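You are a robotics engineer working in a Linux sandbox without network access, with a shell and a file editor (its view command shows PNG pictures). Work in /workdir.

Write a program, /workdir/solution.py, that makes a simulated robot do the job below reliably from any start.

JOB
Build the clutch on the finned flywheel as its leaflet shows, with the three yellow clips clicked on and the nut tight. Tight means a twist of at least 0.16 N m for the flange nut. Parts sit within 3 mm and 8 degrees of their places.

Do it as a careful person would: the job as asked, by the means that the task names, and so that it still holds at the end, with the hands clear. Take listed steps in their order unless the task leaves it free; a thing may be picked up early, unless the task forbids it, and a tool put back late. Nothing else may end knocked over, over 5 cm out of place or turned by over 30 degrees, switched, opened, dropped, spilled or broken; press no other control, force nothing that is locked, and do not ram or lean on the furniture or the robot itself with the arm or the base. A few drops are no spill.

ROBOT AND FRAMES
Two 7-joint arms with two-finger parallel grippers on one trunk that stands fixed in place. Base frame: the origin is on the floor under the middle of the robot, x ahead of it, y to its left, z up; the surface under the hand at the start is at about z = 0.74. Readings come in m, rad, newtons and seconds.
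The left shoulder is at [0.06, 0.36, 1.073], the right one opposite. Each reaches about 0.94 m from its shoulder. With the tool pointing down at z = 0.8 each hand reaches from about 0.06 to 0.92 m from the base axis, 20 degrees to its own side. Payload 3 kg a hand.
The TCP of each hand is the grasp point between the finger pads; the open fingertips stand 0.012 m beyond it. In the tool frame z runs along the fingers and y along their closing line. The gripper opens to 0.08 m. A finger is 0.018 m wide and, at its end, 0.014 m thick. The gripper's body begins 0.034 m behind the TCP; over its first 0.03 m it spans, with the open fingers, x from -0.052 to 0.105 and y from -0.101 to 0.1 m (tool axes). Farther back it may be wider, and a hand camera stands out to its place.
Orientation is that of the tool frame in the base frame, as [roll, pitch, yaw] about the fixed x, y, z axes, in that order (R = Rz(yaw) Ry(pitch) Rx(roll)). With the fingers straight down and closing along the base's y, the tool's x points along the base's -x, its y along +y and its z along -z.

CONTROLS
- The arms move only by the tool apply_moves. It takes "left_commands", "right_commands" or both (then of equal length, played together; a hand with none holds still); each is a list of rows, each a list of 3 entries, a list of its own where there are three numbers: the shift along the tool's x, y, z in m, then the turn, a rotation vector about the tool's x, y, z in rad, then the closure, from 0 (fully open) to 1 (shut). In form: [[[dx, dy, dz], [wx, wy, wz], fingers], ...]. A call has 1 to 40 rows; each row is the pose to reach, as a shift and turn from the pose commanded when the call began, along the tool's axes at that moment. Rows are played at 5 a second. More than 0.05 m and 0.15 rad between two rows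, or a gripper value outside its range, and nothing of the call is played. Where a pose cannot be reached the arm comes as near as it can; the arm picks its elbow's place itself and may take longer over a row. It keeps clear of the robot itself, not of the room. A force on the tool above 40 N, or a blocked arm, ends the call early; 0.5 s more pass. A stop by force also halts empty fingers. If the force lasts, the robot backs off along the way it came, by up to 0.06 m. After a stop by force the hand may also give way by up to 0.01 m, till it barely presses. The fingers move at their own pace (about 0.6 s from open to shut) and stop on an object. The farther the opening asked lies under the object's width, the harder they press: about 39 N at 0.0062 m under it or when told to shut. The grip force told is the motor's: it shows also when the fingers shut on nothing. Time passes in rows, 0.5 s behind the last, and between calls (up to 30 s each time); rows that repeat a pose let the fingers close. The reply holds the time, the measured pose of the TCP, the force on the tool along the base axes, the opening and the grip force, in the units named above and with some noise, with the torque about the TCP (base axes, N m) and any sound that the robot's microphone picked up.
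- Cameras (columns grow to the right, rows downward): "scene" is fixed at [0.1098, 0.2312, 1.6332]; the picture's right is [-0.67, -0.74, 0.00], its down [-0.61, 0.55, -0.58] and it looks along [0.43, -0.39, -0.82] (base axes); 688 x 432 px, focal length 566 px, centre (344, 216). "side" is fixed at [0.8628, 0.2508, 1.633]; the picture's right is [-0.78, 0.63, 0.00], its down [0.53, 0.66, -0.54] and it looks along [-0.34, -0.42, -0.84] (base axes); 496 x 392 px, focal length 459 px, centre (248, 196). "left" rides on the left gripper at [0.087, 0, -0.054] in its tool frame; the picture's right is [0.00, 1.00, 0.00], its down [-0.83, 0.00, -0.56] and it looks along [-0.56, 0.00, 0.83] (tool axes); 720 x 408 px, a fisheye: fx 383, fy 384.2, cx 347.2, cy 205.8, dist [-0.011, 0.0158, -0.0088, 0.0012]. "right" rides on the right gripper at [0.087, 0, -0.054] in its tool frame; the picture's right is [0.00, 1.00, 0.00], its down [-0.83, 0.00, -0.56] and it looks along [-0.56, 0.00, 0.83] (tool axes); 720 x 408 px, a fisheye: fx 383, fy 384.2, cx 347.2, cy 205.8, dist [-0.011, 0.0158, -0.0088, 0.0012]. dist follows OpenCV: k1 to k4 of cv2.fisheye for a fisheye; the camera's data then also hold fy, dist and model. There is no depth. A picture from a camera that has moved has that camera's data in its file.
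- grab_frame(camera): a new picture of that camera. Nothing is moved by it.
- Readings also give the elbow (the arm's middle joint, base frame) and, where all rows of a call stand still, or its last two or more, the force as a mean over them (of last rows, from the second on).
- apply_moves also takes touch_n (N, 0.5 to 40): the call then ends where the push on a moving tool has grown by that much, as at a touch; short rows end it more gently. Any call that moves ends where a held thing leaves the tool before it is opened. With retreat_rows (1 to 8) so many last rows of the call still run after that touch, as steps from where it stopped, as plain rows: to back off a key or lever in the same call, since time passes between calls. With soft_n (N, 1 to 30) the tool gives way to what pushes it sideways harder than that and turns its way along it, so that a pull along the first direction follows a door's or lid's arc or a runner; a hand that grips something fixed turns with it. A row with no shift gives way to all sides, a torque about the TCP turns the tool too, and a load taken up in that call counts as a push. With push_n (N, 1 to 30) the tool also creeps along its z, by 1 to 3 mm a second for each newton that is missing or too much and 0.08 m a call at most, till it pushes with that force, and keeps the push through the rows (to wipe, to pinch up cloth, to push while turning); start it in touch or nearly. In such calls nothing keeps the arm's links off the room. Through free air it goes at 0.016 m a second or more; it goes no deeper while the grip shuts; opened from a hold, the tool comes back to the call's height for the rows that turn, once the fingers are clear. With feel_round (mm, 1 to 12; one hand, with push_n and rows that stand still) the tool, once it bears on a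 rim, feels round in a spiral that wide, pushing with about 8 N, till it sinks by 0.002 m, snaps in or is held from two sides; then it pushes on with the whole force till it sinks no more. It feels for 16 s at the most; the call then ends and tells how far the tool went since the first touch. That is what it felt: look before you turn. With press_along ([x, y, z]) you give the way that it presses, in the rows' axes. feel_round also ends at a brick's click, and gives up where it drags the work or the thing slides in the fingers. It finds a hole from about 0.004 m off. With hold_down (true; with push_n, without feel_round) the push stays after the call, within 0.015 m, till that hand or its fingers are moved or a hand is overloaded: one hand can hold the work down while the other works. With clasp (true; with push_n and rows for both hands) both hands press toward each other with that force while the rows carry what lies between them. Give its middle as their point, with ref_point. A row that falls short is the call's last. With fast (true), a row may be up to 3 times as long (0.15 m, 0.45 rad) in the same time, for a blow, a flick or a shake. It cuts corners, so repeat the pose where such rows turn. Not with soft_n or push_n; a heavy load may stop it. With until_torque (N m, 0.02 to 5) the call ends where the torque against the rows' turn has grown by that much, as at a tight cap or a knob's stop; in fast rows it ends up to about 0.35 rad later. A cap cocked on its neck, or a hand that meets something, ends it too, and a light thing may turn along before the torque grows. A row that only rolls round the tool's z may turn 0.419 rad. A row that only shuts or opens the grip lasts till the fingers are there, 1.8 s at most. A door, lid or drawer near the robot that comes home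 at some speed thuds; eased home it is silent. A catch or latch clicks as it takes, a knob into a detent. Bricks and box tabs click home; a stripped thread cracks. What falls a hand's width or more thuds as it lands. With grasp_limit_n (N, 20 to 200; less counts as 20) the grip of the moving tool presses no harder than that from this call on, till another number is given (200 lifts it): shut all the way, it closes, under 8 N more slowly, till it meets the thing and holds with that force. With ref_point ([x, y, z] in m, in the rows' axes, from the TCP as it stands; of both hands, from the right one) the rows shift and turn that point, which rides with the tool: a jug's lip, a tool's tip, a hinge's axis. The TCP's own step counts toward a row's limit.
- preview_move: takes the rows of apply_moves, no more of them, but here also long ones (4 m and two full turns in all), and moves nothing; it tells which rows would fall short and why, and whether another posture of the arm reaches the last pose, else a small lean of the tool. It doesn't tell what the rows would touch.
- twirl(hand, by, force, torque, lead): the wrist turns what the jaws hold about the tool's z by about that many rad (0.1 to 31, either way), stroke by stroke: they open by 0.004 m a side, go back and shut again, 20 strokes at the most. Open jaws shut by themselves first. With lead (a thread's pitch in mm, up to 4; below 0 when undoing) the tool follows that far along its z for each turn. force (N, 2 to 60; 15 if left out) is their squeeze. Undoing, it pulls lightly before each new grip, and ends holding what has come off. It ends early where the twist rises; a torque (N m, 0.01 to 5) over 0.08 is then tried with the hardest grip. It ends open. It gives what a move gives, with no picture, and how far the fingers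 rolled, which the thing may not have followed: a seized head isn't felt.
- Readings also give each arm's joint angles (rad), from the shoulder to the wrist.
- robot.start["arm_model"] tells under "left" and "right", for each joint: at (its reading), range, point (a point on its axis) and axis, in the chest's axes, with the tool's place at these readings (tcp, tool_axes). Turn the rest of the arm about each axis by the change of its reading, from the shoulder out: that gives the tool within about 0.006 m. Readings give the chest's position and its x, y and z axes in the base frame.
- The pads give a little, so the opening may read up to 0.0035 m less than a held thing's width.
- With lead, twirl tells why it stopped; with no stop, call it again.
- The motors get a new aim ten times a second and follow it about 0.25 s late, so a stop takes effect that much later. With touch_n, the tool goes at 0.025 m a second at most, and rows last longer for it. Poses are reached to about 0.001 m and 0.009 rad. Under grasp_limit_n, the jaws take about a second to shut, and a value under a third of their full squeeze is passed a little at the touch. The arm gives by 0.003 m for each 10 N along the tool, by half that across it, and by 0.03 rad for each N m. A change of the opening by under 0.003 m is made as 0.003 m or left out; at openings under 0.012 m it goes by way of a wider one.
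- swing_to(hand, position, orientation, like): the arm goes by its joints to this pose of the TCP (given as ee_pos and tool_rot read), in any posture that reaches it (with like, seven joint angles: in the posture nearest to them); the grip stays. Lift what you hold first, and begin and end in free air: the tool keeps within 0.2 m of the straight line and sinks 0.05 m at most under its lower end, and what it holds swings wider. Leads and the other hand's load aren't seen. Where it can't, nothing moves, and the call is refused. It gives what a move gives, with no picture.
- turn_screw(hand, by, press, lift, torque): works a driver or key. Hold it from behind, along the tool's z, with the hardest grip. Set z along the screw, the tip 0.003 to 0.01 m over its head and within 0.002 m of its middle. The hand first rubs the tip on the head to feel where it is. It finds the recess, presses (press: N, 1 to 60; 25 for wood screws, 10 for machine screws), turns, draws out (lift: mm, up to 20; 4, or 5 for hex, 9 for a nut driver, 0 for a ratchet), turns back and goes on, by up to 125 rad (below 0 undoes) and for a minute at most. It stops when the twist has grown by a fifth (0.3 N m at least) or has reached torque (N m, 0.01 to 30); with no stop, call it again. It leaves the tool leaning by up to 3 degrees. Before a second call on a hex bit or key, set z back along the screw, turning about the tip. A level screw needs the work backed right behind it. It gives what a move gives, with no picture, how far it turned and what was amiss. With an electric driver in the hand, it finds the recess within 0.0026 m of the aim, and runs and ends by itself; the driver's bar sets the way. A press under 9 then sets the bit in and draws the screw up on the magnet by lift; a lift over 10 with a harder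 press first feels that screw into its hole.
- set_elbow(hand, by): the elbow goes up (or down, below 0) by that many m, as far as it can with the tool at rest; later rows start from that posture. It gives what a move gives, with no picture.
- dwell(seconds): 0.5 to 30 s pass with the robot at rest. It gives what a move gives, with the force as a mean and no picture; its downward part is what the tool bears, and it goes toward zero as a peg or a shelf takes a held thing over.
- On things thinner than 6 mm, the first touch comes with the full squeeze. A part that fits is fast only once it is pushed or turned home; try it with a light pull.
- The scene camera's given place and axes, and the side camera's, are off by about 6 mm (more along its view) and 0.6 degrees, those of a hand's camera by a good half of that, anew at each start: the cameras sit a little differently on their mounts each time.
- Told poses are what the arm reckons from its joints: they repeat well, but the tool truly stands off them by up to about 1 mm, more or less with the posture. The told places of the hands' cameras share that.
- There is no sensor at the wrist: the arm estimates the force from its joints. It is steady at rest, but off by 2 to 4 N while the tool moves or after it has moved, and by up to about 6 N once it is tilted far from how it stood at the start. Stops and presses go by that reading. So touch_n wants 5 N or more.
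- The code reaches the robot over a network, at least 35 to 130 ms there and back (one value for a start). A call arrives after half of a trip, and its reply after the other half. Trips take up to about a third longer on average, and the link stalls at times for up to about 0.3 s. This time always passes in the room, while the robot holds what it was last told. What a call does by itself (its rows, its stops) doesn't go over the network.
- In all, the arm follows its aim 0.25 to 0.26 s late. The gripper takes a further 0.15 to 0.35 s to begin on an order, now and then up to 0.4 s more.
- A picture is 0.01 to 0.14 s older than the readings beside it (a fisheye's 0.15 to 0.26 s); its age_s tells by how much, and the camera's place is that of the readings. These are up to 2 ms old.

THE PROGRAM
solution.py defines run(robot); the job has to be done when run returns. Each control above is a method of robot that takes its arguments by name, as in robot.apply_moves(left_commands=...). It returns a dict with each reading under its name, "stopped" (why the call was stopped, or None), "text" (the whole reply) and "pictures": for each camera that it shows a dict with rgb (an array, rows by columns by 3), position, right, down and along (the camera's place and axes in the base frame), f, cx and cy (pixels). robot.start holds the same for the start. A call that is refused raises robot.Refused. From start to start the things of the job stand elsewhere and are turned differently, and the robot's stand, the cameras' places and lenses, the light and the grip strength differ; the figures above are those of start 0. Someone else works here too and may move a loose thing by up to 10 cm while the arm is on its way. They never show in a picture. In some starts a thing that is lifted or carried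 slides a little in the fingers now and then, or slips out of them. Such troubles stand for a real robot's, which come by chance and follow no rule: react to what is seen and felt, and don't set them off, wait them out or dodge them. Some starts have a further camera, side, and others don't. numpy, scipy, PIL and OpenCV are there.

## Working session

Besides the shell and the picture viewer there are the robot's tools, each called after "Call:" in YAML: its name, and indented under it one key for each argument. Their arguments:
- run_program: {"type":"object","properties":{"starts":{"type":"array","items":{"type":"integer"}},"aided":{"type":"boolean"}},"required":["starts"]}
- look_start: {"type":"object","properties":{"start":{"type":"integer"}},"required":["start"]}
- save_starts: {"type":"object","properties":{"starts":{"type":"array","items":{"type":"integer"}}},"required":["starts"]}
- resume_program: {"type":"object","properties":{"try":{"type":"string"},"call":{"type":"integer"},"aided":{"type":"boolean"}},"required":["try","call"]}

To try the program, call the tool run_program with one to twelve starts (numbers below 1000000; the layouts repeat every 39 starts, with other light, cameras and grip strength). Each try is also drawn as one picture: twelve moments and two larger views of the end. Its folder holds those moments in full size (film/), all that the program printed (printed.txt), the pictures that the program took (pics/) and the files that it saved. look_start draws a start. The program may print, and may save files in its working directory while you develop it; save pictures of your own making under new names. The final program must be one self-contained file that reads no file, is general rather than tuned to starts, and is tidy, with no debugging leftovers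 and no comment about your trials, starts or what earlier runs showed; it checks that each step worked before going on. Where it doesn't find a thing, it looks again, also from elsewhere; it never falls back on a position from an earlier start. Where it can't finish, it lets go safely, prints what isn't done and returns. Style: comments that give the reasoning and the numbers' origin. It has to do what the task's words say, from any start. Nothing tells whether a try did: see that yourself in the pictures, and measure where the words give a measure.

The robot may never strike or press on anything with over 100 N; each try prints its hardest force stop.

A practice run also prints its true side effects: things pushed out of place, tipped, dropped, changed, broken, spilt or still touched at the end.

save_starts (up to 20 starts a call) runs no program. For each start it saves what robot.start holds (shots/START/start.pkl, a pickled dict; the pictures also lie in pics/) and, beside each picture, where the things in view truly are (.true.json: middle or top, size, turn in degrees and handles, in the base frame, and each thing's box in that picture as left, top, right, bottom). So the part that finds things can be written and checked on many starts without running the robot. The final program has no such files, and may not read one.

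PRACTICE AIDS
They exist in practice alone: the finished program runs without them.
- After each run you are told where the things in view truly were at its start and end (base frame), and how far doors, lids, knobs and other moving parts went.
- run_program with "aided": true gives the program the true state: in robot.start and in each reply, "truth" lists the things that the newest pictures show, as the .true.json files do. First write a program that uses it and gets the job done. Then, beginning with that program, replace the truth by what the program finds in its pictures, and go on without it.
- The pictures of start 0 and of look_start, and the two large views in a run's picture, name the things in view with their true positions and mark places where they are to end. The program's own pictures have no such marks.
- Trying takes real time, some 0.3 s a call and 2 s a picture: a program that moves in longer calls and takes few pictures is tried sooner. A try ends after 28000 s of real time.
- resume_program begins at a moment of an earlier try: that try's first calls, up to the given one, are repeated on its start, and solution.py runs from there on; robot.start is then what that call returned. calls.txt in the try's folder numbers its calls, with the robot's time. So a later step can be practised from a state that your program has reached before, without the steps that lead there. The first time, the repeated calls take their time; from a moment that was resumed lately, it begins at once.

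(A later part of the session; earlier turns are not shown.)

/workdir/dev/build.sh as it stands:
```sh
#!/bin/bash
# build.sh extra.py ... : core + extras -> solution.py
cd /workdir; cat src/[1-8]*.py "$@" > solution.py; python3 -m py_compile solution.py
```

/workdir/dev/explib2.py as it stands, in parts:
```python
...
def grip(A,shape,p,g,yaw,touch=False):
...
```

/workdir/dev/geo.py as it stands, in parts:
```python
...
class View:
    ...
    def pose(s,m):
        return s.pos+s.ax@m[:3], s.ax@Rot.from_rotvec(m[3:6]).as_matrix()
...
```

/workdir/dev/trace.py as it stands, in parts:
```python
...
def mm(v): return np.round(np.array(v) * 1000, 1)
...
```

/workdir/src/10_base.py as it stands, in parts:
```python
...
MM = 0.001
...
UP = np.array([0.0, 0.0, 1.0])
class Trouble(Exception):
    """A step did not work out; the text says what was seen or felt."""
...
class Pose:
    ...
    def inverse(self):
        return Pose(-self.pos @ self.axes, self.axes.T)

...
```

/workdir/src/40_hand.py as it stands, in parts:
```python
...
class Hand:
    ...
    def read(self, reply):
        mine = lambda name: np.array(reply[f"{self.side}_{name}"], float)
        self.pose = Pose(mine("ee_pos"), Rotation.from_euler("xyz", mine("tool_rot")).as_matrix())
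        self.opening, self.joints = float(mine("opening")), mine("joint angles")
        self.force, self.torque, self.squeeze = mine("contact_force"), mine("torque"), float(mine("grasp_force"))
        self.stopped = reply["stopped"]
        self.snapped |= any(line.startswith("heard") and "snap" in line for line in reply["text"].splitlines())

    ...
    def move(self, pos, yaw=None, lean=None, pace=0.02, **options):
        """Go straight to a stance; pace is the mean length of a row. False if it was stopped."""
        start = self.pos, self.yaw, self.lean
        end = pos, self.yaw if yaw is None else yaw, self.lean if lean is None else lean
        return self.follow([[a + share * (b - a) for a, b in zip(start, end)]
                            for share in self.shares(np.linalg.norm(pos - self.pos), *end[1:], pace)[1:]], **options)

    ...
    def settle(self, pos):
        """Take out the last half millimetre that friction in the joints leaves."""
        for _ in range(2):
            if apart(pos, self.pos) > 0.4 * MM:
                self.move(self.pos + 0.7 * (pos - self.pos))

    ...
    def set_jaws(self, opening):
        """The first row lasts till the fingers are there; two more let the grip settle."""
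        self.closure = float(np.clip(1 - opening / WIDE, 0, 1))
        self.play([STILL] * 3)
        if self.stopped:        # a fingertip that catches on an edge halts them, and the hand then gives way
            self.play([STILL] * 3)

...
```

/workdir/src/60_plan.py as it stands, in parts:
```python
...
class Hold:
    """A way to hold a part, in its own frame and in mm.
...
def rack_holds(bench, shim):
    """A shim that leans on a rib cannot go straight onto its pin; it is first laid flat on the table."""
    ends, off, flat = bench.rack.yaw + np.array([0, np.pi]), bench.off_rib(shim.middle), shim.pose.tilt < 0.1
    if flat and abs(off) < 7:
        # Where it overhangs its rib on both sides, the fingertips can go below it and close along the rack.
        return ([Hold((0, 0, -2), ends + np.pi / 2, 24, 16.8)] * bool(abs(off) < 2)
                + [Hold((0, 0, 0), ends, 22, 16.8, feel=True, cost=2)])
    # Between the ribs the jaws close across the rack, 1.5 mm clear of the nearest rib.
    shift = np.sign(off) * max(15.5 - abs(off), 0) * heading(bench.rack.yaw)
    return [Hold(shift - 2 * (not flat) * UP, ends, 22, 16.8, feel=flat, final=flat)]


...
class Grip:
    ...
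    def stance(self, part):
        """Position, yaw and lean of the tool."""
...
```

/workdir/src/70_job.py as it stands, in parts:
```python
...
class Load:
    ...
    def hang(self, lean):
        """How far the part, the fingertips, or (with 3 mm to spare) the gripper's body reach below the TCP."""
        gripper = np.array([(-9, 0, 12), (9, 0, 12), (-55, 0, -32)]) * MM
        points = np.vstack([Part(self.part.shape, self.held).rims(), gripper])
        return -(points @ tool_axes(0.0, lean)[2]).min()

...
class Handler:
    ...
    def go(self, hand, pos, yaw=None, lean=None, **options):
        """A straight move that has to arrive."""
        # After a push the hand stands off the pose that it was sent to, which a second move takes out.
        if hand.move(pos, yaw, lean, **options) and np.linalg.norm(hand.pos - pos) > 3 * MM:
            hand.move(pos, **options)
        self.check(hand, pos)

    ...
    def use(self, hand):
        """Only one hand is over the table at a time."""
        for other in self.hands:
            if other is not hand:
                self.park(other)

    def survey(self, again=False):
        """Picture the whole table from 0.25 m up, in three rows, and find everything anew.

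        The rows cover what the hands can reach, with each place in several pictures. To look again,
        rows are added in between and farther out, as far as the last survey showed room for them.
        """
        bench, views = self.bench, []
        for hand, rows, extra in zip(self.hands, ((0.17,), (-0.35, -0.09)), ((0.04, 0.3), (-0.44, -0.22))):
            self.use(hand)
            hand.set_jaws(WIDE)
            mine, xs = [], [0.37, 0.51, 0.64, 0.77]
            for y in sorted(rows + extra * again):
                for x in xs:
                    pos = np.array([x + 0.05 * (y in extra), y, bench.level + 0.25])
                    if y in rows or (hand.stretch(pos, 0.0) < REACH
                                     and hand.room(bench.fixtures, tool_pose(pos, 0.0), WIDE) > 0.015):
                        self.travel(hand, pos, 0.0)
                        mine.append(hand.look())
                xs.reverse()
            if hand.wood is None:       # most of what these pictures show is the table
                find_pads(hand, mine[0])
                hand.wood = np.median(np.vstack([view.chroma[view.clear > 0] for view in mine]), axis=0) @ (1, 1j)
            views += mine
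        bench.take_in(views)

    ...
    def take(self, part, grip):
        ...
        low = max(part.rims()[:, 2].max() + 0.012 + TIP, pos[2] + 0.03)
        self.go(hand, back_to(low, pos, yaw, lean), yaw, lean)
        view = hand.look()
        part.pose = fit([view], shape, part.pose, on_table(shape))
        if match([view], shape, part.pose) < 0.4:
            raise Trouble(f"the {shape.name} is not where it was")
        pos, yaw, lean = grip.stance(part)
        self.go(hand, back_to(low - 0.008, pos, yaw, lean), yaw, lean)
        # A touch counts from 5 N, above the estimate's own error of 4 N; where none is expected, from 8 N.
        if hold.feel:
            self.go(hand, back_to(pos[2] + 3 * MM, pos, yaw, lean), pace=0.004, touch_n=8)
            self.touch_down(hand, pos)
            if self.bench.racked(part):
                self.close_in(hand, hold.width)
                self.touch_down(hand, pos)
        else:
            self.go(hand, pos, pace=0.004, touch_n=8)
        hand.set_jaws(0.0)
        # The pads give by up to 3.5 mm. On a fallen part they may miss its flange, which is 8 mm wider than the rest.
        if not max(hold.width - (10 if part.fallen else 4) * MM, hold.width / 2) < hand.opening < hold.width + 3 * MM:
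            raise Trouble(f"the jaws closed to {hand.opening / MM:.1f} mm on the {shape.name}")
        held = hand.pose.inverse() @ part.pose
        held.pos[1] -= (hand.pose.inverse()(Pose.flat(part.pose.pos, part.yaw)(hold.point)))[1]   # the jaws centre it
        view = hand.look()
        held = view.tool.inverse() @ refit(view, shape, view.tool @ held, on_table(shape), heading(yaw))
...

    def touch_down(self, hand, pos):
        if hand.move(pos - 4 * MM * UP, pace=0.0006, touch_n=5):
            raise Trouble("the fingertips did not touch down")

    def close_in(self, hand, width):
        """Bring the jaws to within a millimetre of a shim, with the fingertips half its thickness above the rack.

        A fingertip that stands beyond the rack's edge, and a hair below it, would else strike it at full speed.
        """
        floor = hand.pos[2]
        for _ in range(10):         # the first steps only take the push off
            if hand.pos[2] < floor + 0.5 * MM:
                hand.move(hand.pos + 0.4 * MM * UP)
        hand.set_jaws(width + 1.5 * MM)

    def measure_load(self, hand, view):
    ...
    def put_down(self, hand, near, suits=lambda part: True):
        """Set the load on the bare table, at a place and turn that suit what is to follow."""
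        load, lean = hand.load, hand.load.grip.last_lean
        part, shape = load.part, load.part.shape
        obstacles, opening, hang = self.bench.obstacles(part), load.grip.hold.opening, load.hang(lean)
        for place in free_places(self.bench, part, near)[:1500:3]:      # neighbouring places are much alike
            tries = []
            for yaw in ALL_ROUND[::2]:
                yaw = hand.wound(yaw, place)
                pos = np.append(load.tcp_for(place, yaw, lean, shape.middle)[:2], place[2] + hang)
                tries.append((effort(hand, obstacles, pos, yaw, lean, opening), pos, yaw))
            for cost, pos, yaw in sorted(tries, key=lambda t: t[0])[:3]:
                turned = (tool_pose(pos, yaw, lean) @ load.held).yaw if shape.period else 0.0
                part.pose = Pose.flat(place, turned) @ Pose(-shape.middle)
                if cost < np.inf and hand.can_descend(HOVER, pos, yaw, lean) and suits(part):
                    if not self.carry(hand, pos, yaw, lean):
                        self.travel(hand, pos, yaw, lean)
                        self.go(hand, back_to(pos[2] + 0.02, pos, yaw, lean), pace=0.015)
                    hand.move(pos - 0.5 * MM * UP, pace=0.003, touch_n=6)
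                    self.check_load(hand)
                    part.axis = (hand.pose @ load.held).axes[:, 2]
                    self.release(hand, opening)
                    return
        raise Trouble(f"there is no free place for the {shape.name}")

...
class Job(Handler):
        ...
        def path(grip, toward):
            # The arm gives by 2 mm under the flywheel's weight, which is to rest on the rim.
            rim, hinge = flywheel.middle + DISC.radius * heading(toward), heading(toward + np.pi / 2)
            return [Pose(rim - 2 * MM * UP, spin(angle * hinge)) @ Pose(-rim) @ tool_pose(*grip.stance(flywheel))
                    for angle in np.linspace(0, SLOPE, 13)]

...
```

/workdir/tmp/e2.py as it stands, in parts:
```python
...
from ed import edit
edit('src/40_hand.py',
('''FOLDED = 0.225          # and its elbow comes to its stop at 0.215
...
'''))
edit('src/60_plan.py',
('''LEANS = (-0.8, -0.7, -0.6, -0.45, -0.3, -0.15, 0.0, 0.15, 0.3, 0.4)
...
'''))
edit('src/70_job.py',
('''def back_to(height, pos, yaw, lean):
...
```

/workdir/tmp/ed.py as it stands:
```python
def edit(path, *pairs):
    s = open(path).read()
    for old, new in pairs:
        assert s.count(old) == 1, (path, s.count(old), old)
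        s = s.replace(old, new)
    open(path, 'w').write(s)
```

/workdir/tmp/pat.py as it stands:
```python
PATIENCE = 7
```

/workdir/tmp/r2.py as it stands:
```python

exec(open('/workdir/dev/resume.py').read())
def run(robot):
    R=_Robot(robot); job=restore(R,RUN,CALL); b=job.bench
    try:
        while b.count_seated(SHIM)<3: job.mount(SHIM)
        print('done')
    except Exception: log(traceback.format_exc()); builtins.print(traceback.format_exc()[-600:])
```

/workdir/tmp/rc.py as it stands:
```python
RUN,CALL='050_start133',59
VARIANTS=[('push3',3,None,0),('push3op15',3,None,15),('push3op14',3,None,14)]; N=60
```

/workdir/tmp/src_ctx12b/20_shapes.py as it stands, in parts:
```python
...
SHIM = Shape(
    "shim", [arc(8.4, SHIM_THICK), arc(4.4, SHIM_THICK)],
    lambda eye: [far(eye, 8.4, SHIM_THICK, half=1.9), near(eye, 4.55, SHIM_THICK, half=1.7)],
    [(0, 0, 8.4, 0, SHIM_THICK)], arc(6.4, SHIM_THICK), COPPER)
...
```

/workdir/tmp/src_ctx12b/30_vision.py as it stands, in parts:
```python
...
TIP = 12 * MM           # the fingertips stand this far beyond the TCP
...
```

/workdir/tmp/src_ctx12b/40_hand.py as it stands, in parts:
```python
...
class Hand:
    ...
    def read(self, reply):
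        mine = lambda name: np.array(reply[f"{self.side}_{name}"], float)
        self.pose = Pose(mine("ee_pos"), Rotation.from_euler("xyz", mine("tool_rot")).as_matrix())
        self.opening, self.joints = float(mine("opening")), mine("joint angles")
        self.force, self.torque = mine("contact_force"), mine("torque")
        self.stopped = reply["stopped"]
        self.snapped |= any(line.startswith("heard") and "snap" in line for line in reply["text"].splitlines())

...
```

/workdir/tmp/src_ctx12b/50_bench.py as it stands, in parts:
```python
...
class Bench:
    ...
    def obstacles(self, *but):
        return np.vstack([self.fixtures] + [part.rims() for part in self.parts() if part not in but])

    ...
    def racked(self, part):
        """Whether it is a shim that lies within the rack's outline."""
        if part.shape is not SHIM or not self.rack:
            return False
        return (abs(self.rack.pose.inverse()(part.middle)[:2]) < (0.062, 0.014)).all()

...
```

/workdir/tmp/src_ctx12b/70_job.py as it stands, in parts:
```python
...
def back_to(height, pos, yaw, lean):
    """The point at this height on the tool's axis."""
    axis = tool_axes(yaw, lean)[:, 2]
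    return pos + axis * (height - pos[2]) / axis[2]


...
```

```bash
cd /workdir; cp -r src tmp/src_ctx13a; cat > tmp/e1.py <<'EOF'
import sys; sys.path.insert(0,'tmp')
from ed import edit
edit('src/70_job.py',
("""        self.use(hand)
        hand.set_jaws(grip.opening)
        pos, yaw, lean = grip.stance(part)
        self.attempt = (hand, pos, yaw)
""","""        self.use(hand)
        if MM < abs(hand.opening - grip.opening) < 4 * MM:      # the gripper may leave out so small a change
            hand.set_jaws(grip.opening + 8 * MM)
        hand.set_jaws(grip.opening)
        pos, yaw, lean = grip.stance(part)
        self.attempt = (hand, pos, yaw)
"""),
("""        # A touch counts from 5 N, above the estimate's own error of 4 N; where none is expected, from 8 N.
        if hold.feel:
            self.go(hand, back_to(pos[2] + 3 * MM, pos, yaw, lean), pace=0.004, touch_n=8)
            self.touch_down(hand, pos)
            if self.bench.racked(part):
                self.close_in(hand, hold.width)
                self.touch_down(hand, pos)
        else:
""","""        hand.settle(back_to(low - 0.008, pos, yaw, lean))
        # A touch counts from 5 N, above the estimate's own error of 4 N; where none is expected, from 8 N.
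        if hold.feel:
            self.go(hand, back_to(pos[2] + 3 * MM, pos, yaw, lean), pace=0.004, touch_n=8)
            self.touch_down(hand, part, pos)
        else:
"""),
('''    def touch_down(self, hand, pos):
        if hand.move(pos - 4 * MM * UP, pace=0.0006, touch_n=5):
            raise Trouble("the fingertips did not touch down")

    def close_in(self, hand, width):
        """Bring the jaws to within a millimetre of a shim, with the fingertips half its thickness above the rack.

        A fingertip that stands beyond the rack's edge, and a hair below it, would else strike it at full speed.
        """
        floor = hand.pos[2]
        for _ in range(10):         # the first steps only take the push off
            if hand.pos[2] < floor + 0.5 * MM:
                hand.move(hand.pos + 0.4 * MM * UP)
        hand.set_jaws(width + 1.5 * MM)
''','''    def touch_down(self, hand, part, pos):
        """Set the open fingertips on what the part lies on, which should be met with the TCP at pos."""
        if hand.move(pos - 4 * MM * UP, pace=0.0006, touch_n=5):
            raise Trouble("the fingertips did not touch down")
        if self.bench.racked(part):
            # A fingertip beyond the rack's edge would strike it as the jaws shut, so they slide to its middle first.
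            rack = self.bench.rack.pose
            off = rack.inverse()(hand.pose((0, 0, TIP)))[1]
            if abs(off) > MM:
                hand.move(hand.pos - off * rack.axes[:, 1], pace=0.001, touch_n=8)
        if part.shape is SHIM:
            # So thin a part is held fast only by fingertips that bear down firmly; 3 mm more make 5 to 8 N.
            hand.move(hand.pos - 3 * MM * UP)
'''),
("""        obstacles, opening, hang = self.bench.obstacles(part), load.grip.hold.opening, load.hang(lean)
""","""        obstacles, hang = self.bench.obstacles(part), load.hang(lean)
        opening = max(load.grip.hold.opening, load.width + 6 * MM)
"""))
edit('src/60_plan.py',
("""                + [Hold((0, 0, 0), ends, 22, 16.8, feel=True, cost=2)])""","""                + [Hold((0, 0, 0), ends, 20, 16.8, feel=True, cost=2)])"""),
("""    return [Hold(shift - 2 * (not flat) * UP, ends, 22, 16.8, feel=flat, final=flat)]""",
"""    return [Hold(shift, ends, 20, 16.8, feel=True) if flat else Hold(shift - 2 * UP, ends, 22, 16.8, final=False)]"""),
('''    """A shim that leans on a rib cannot go straight onto its pin; it is first laid flat on the table."""
''','''    """A shim that leans on a rib cannot go straight onto its pin; it is first laid flat on the table.

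    The rack is 26 mm wide, so fingertips that are to stand on it open to only 20 mm.
    """
'''))
edit('src/40_hand.py',
("""        self.force, self.torque, self.squeeze = mine("contact_force"), mine("torque"), float(mine("grasp_force"))
""","""        self.force, self.torque = mine("contact_force"), mine("torque")
"""))
EOF
python3 tmp/e1.py; awk 'length>120' src/*.py; grep -n squeeze src/*.py; echo "RUN,CALL='050_start133',59" > tmp/rc.py; dev/build.sh dev/trace.py tmp/pat.py tmp/rc.py tmp/r2.py
```

```text
(no output)
```

Call:
resume_program:
  try: "050_start133"
  call: 59

```text
start 133: the program ran to its end; ended at 241 s after 133 calls; force stops 0; side effects: none; picture: runs/055_start133/film.png
truly, at the start (base frame, m): finned flywheel middle [0.624, -0.105, 0.776], turned 78.0 degrees; copper shim middle [0.695, 0.086, 0.756], turned -90.0 degrees; clutch shoe middle [0.602, 0.03, 0.746], turned 125.0 degrees; copper shim middle [0.697, 0.054, 0.747], turned -90.0 degrees; clutch shoe middle [0.628, 0.128, 0.746], turned 78.0 degrees; copper shim middle [0.696, 0.009, 0.747], turned -82.0 degrees; clutch shoe middle [0.634, -0.209, 0.746], turned 95.0 degrees; bronze bush middle [0.735, -0.262, 0.756], turned -123.0 degrees; clutch drum middle [0.873, -0.415, 0.76], turned 120.0 degrees; pivot clip middle [0.686, -0.301, 0.744], turned 28.0 degrees; pivot clip middle [0.841, -0.094, 0.744], turned -50.0 degrees; pivot clip middle [0.769, -0.175, 0.744], turned -69.0 degrees; flange nut middle [0.663, -0.365, 0.747], turned 90.0 degrees; valve cap middle [0.695, 0.281, 0.751], turned -90.0 degrees
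truly, at the end (base frame, m): finned flywheel middle [0.623, -0.105, 0.776], turned 78.0 degrees; copper shim middle [0.64, -0.086, 0.761], turned 121.0 degrees; clutch shoe middle [0.602, 0.03, 0.746], turned 125.0 degrees; copper shim middle [0.631, -0.13, 0.777], turned -74.0 degrees; clutch shoe middle [0.628, 0.128, 0.746], turned 78.0 degrees; copper shim middle [0.598, -0.1, 0.761], turned -169.0 degrees; clutch shoe middle [0.634, -0.209, 0.746], turned 95.0 degrees; bronze bush middle [0.735, -0.262, 0.756], turned -123.0 degrees; clutch drum middle [0.873, -0.415, 0.76], turned 120.0 degrees; pivot clip middle [0.686, -0.301, 0.744], turned 28.0 degrees; pivot clip middle [0.841, -0.094, 0.744], turned -50.0 degrees; pivot clip middle [0.769, -0.175, 0.744], turned -69.0 degrees; flange nut middle [0.663, -0.365, 0.747], turned 90.0 degrees; clutch leaflet middle [1.013, -0.1, 0.873], turned -93.0 degrees; valve cap middle [0.695, 0.281, 0.751], turned -90.0 degrees; valve cap middle [0.695, 0.353, 0.751], turned -90.0 degrees
done
```

```bash
cd /workdir; grep -A16 " take " runs/055_start133/log.txt | cut -c1-170
```

```text
   4    87   take shim [696.6   9.2   6. ] y0.0 t0.00 right yaw 1.57 lean 0.00 feel 1
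   5    88    . r [696.8   9.8 101. ] o19.6 g0 F [-1.5, 0.5, -0.2] Tz 0.09 e-213  
   6    90    . r [696.8   9.7  48.4] o19.6 g0 F [-2.7, 1.0, -1.3] Tz 0.03 e-208  
   8    91    look -> pic 2 yaw 1.57 lean 0.00
   9    92    . r [696.7  11.1  39.3] o19.6 g0 F [-1.3, 1.2, 0.3] Tz 0.02 e-207  
  10    93    . r [696.6  11.   40.2] o19.6 g0 F [-1.3, 0.4, -1.5] Tz -0.05 e-207  
  11    94    . r [696.3  10.9  20.7] o19.6 g0 F [-0.3, 1.4, 0.5] Tz 0.1 e-203 {'touch_n': 8} 
  12    97    . r [696.5  10.6  19. ] o19.6 g0 F [-0.2, 1.2, -0.5] Tz 0.06 e-204 {'touch_n': 5} ['stopped in row 10 (right hand): the force on the tool changed by as much
  13    98    . r [696.9  10.6  18.9] o19.4 g0 F [-2.1, -0.6, 4.4] Tz 0.01 e-205  
  14    99    . r [696.8  10.7  18.9] o15.0 g33 F [-1.5, -0.1, 4.5] Tz -0.01 e-205  
  16   100    look -> pic 3 yaw 1.57 lean 0.00
  16   100      refit shim [-0.7  0.   0. ] m0.58
  17   102    . r [696.4  10.5  30.8] o15.0 g33 F [-1.2, 0.3, -1.9] Tz 0.02 e-206  
  18   103    . r [697.4  10.9  33.8] o15.0 g33 F [-1.3, 0.2, -1.2] Tz -0.04 e-206  
  19   104    . r [697.1  11.1  37.8] o15.0 g33 F [-0.4, 0.1, -1.2] Tz -0.05 e-207  
  20   108    . r [556.  -91.8  58.8] o15.0 g32 F [-1.0, 1.1, -1.3] Tz 0.05 e-203  
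  20   108   carry -> True
--
  47   133   take shim [697.5  54.3   6. ] y0.0 t0.00 right yaw 1.57 lean 0.00 feel 1
  48   134    . r [697.4  55.8 101.3] o27.7 g0 F [-1.5, 1.4, -0.1] Tz 0.1 e-195  
  49   136    . r [697.4  55.9 101.3] o19.8 g0 F [-1.6, 1.6, 0.0] Tz 0.1 e-195  
  50   137    . r [697.7  56.   47.8] o19.8 g0 F [-0.9, 0.3, -0.6] Tz -0.03 e-190  
  52   138    look -> pic 11 yaw 1.57 lean 0.00
  53   139    . r [698.1  56.   39.6] o19.8 g0 F [0.1, 0.4, 0.2] Tz 0.1 e-189  
  54   140    . r [697.4  57.   39.5] o19.8 g0 F [-0.2, 1.3, 0.7] Tz 0.07 e-189  
  55   141    . r [697.4  57.1  39.6] o19.8 g0 F [-0.3, 1.3, 0.3] Tz 0.06 e-189  
  56   142    . r [697.6  56.7  21.3] o19.8 g0 F [-1.6, 1.8, 1.0] Tz 0.13 e-188 {'touch_n': 8} 
  57   145    . r [697.6  56.3  19.1] o19.8 g0 F [-1.4, 2.3, -0.5] Tz 0.17 e-188 {'touch_n': 5} ['stopped in row 10 (right hand): the force on the tool changed by as much
  58   146    . r [695.7  55.7  19.1] o19.8 g0 F [-0.1, 3.1, -1.7] Tz 0.11 e-188 {'touch_n': 8} 
  59   147    . r [696.2  56.2  19.2] o19.8 g0 F [-2.4, 1.1, 2.8] Tz 0.06 e-187  
  60   149    . r [696.2  56.3  19.1] o15.8 g33 F [-0.5, 1.6, 3.6] Tz 0.08 e-187  
  62   150    look -> pic 12 yaw 1.58 lean 0.00
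  62   150      refit shim [-0.8 -0.  -0. ] m0.52
  63   151    . r [695.6  55.9  30.9] o15.8 g33 F [-0.1, 2.0, -2.1] Tz -0.02 e-189  
  64   152    . r [696.4  56.2  33.6] o15.8 g33 F [-1.7, 1.9, -1.7] Tz 0.05 e-189  
--
  81   175    take shim [690.6  86.9  15. ] y0.0 t0.00 left yaw 0.00 lean 0.00 feel 0
  82   177     . l [695.9  86.7 101. ] o23.8 g0 F [0.9, 1.9, 0.4] Tz -0.02 e255  
  83   178     . l [690.   86.5  55.3] o23.8 g0 F [0.7, 1.3, -1.0] Tz -0.04 e249  
  85   179     look -> pic 17 yaw 0.00 lean 0.00
  86   180     . l [688.7  86.7  47.2] o23.8 g0 F [0.8, 1.4, 0.1] Tz 0.03 e248  
  87   182     . l [689.3  87.2  24.9] o23.8 g0 F [-0.4, 0.8, -0.2] Tz -0.03 e246 {'touch_n': 8} 
  88   183     . l [689.4  87.2  25. ] o15.8 g33 F [-0.4, 0.8, -0.1] Tz -0.03 e246  
  90   185     look -> pic 18 yaw 0.00 lean 0.00
  90   185       refit shim [ 2.1 -0.5 -0. ] m0.45
  91   186     . l [688.9  87.3  39.3] o15.8 g33 F [-0.4, 0.7, -0.7] Tz -0.05 e248  
  91   186    put_down shim
  92   189      . l [523.7 -99.8  24.1] o15.8 g32 F [-0.2, 2.3, 0.3] Tz 0.08 e168  
  92   189     carry -> True
  93   191     . l [ 522.1 -100.    12.3] o15.8 g33 F [-1.3, 1.4, 0.9] Tz 0.1 e163 {'touch_n': 6} 
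  94   192     . l [ 522.1 -100.    12.2] o23.8 g0 F [-1.3, 1.4, 1.1] Tz 0.12 e163  
  95   194     . l [521.5 -99.4 100.9] o23.8 g0 F [0.7, 1.1, -0.7] Tz -0.11 e189  
  95   194  mount ======== shim
--
  99   201   take shim [ 527.8 -100.     0.5] y0.0 t0.00 right yaw 0.00 lean 0.00 feel 1
 100   202    . r [ 519.9 -100.1  101.2] o23.8 g0 F [0.9, -0.5, -1.4] Tz -0.15 e-272  
 101   203    . r [ 528.3 -100.1   42.2] o23.8 g0 F [-0.8, -1.2, -1.2] Tz 0.03 e-253  
 103   204    look -> pic 20 yaw 0.00 lean 0.00
 104   205    . r [528.3 -99.7  34.7] o23.8 g0 F [-1.3, 1.2, -0.8] Tz 0.1 e-250  
 105   206    . r [528.1 -99.8  34.7] o23.8 g0 F [-1.5, 0.8, -0.6] Tz 0.09 e-250  
 106   208    . r [ 528.  -100.4   15.1] o23.8 g0 F [0.8, -0.5, -1.1] Tz -0.04 e-246 {'touch_n': 8} 
 107   210    . r [ 528.3 -100.6   13. ] o23.8 g0 F [-0.7, 0.4, 0.1] Tz 0.03 e-245 {'touch_n': 5} ['stopped in row 6 (right hand): the force on the tool changed by as muc
 108   210    . r [ 528.3 -100.3   13. ] o23.3 g0 F [-3.1, -1.8, 7.0] Tz 0.06 e-243  
 109   212    . r [529.2 -99.6  13. ] o15.8 g33 F [-1.2, 1.4, 4.7] Tz 0.07 e-244  
 111   213    look -> pic 21 yaw -0.00 lean 0.00
 111   213      refit shim [-1.2 -0.1  0. ] m1.00
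 112   215    . r [ 527.9 -100.7   24.4] o15.8 g33 F [-0.7, 1.3, -5.8] Tz 0.01 e-248  
 113   215    . r [529.  -99.2  28.4] o15.8 g33 F [-0.6, -0.2, -2.3] Tz -0.01 e-248  
 114   223    . r [669.4 -53.6  58. ] o15.8 g33 F [-0.4, 0.1, -3.7] Tz -0.05 e-338  
 114   223   carry -> True
 116   224   look -> pic 22 yaw 3.70 lean 0.00
```

```bash
cd /workdir; dev/build.sh dev/trace.py tmp/pat.py; df -h /workdir | tail -1
```

```text
/dev/vda        252G  2.3G   79G   3% /
```

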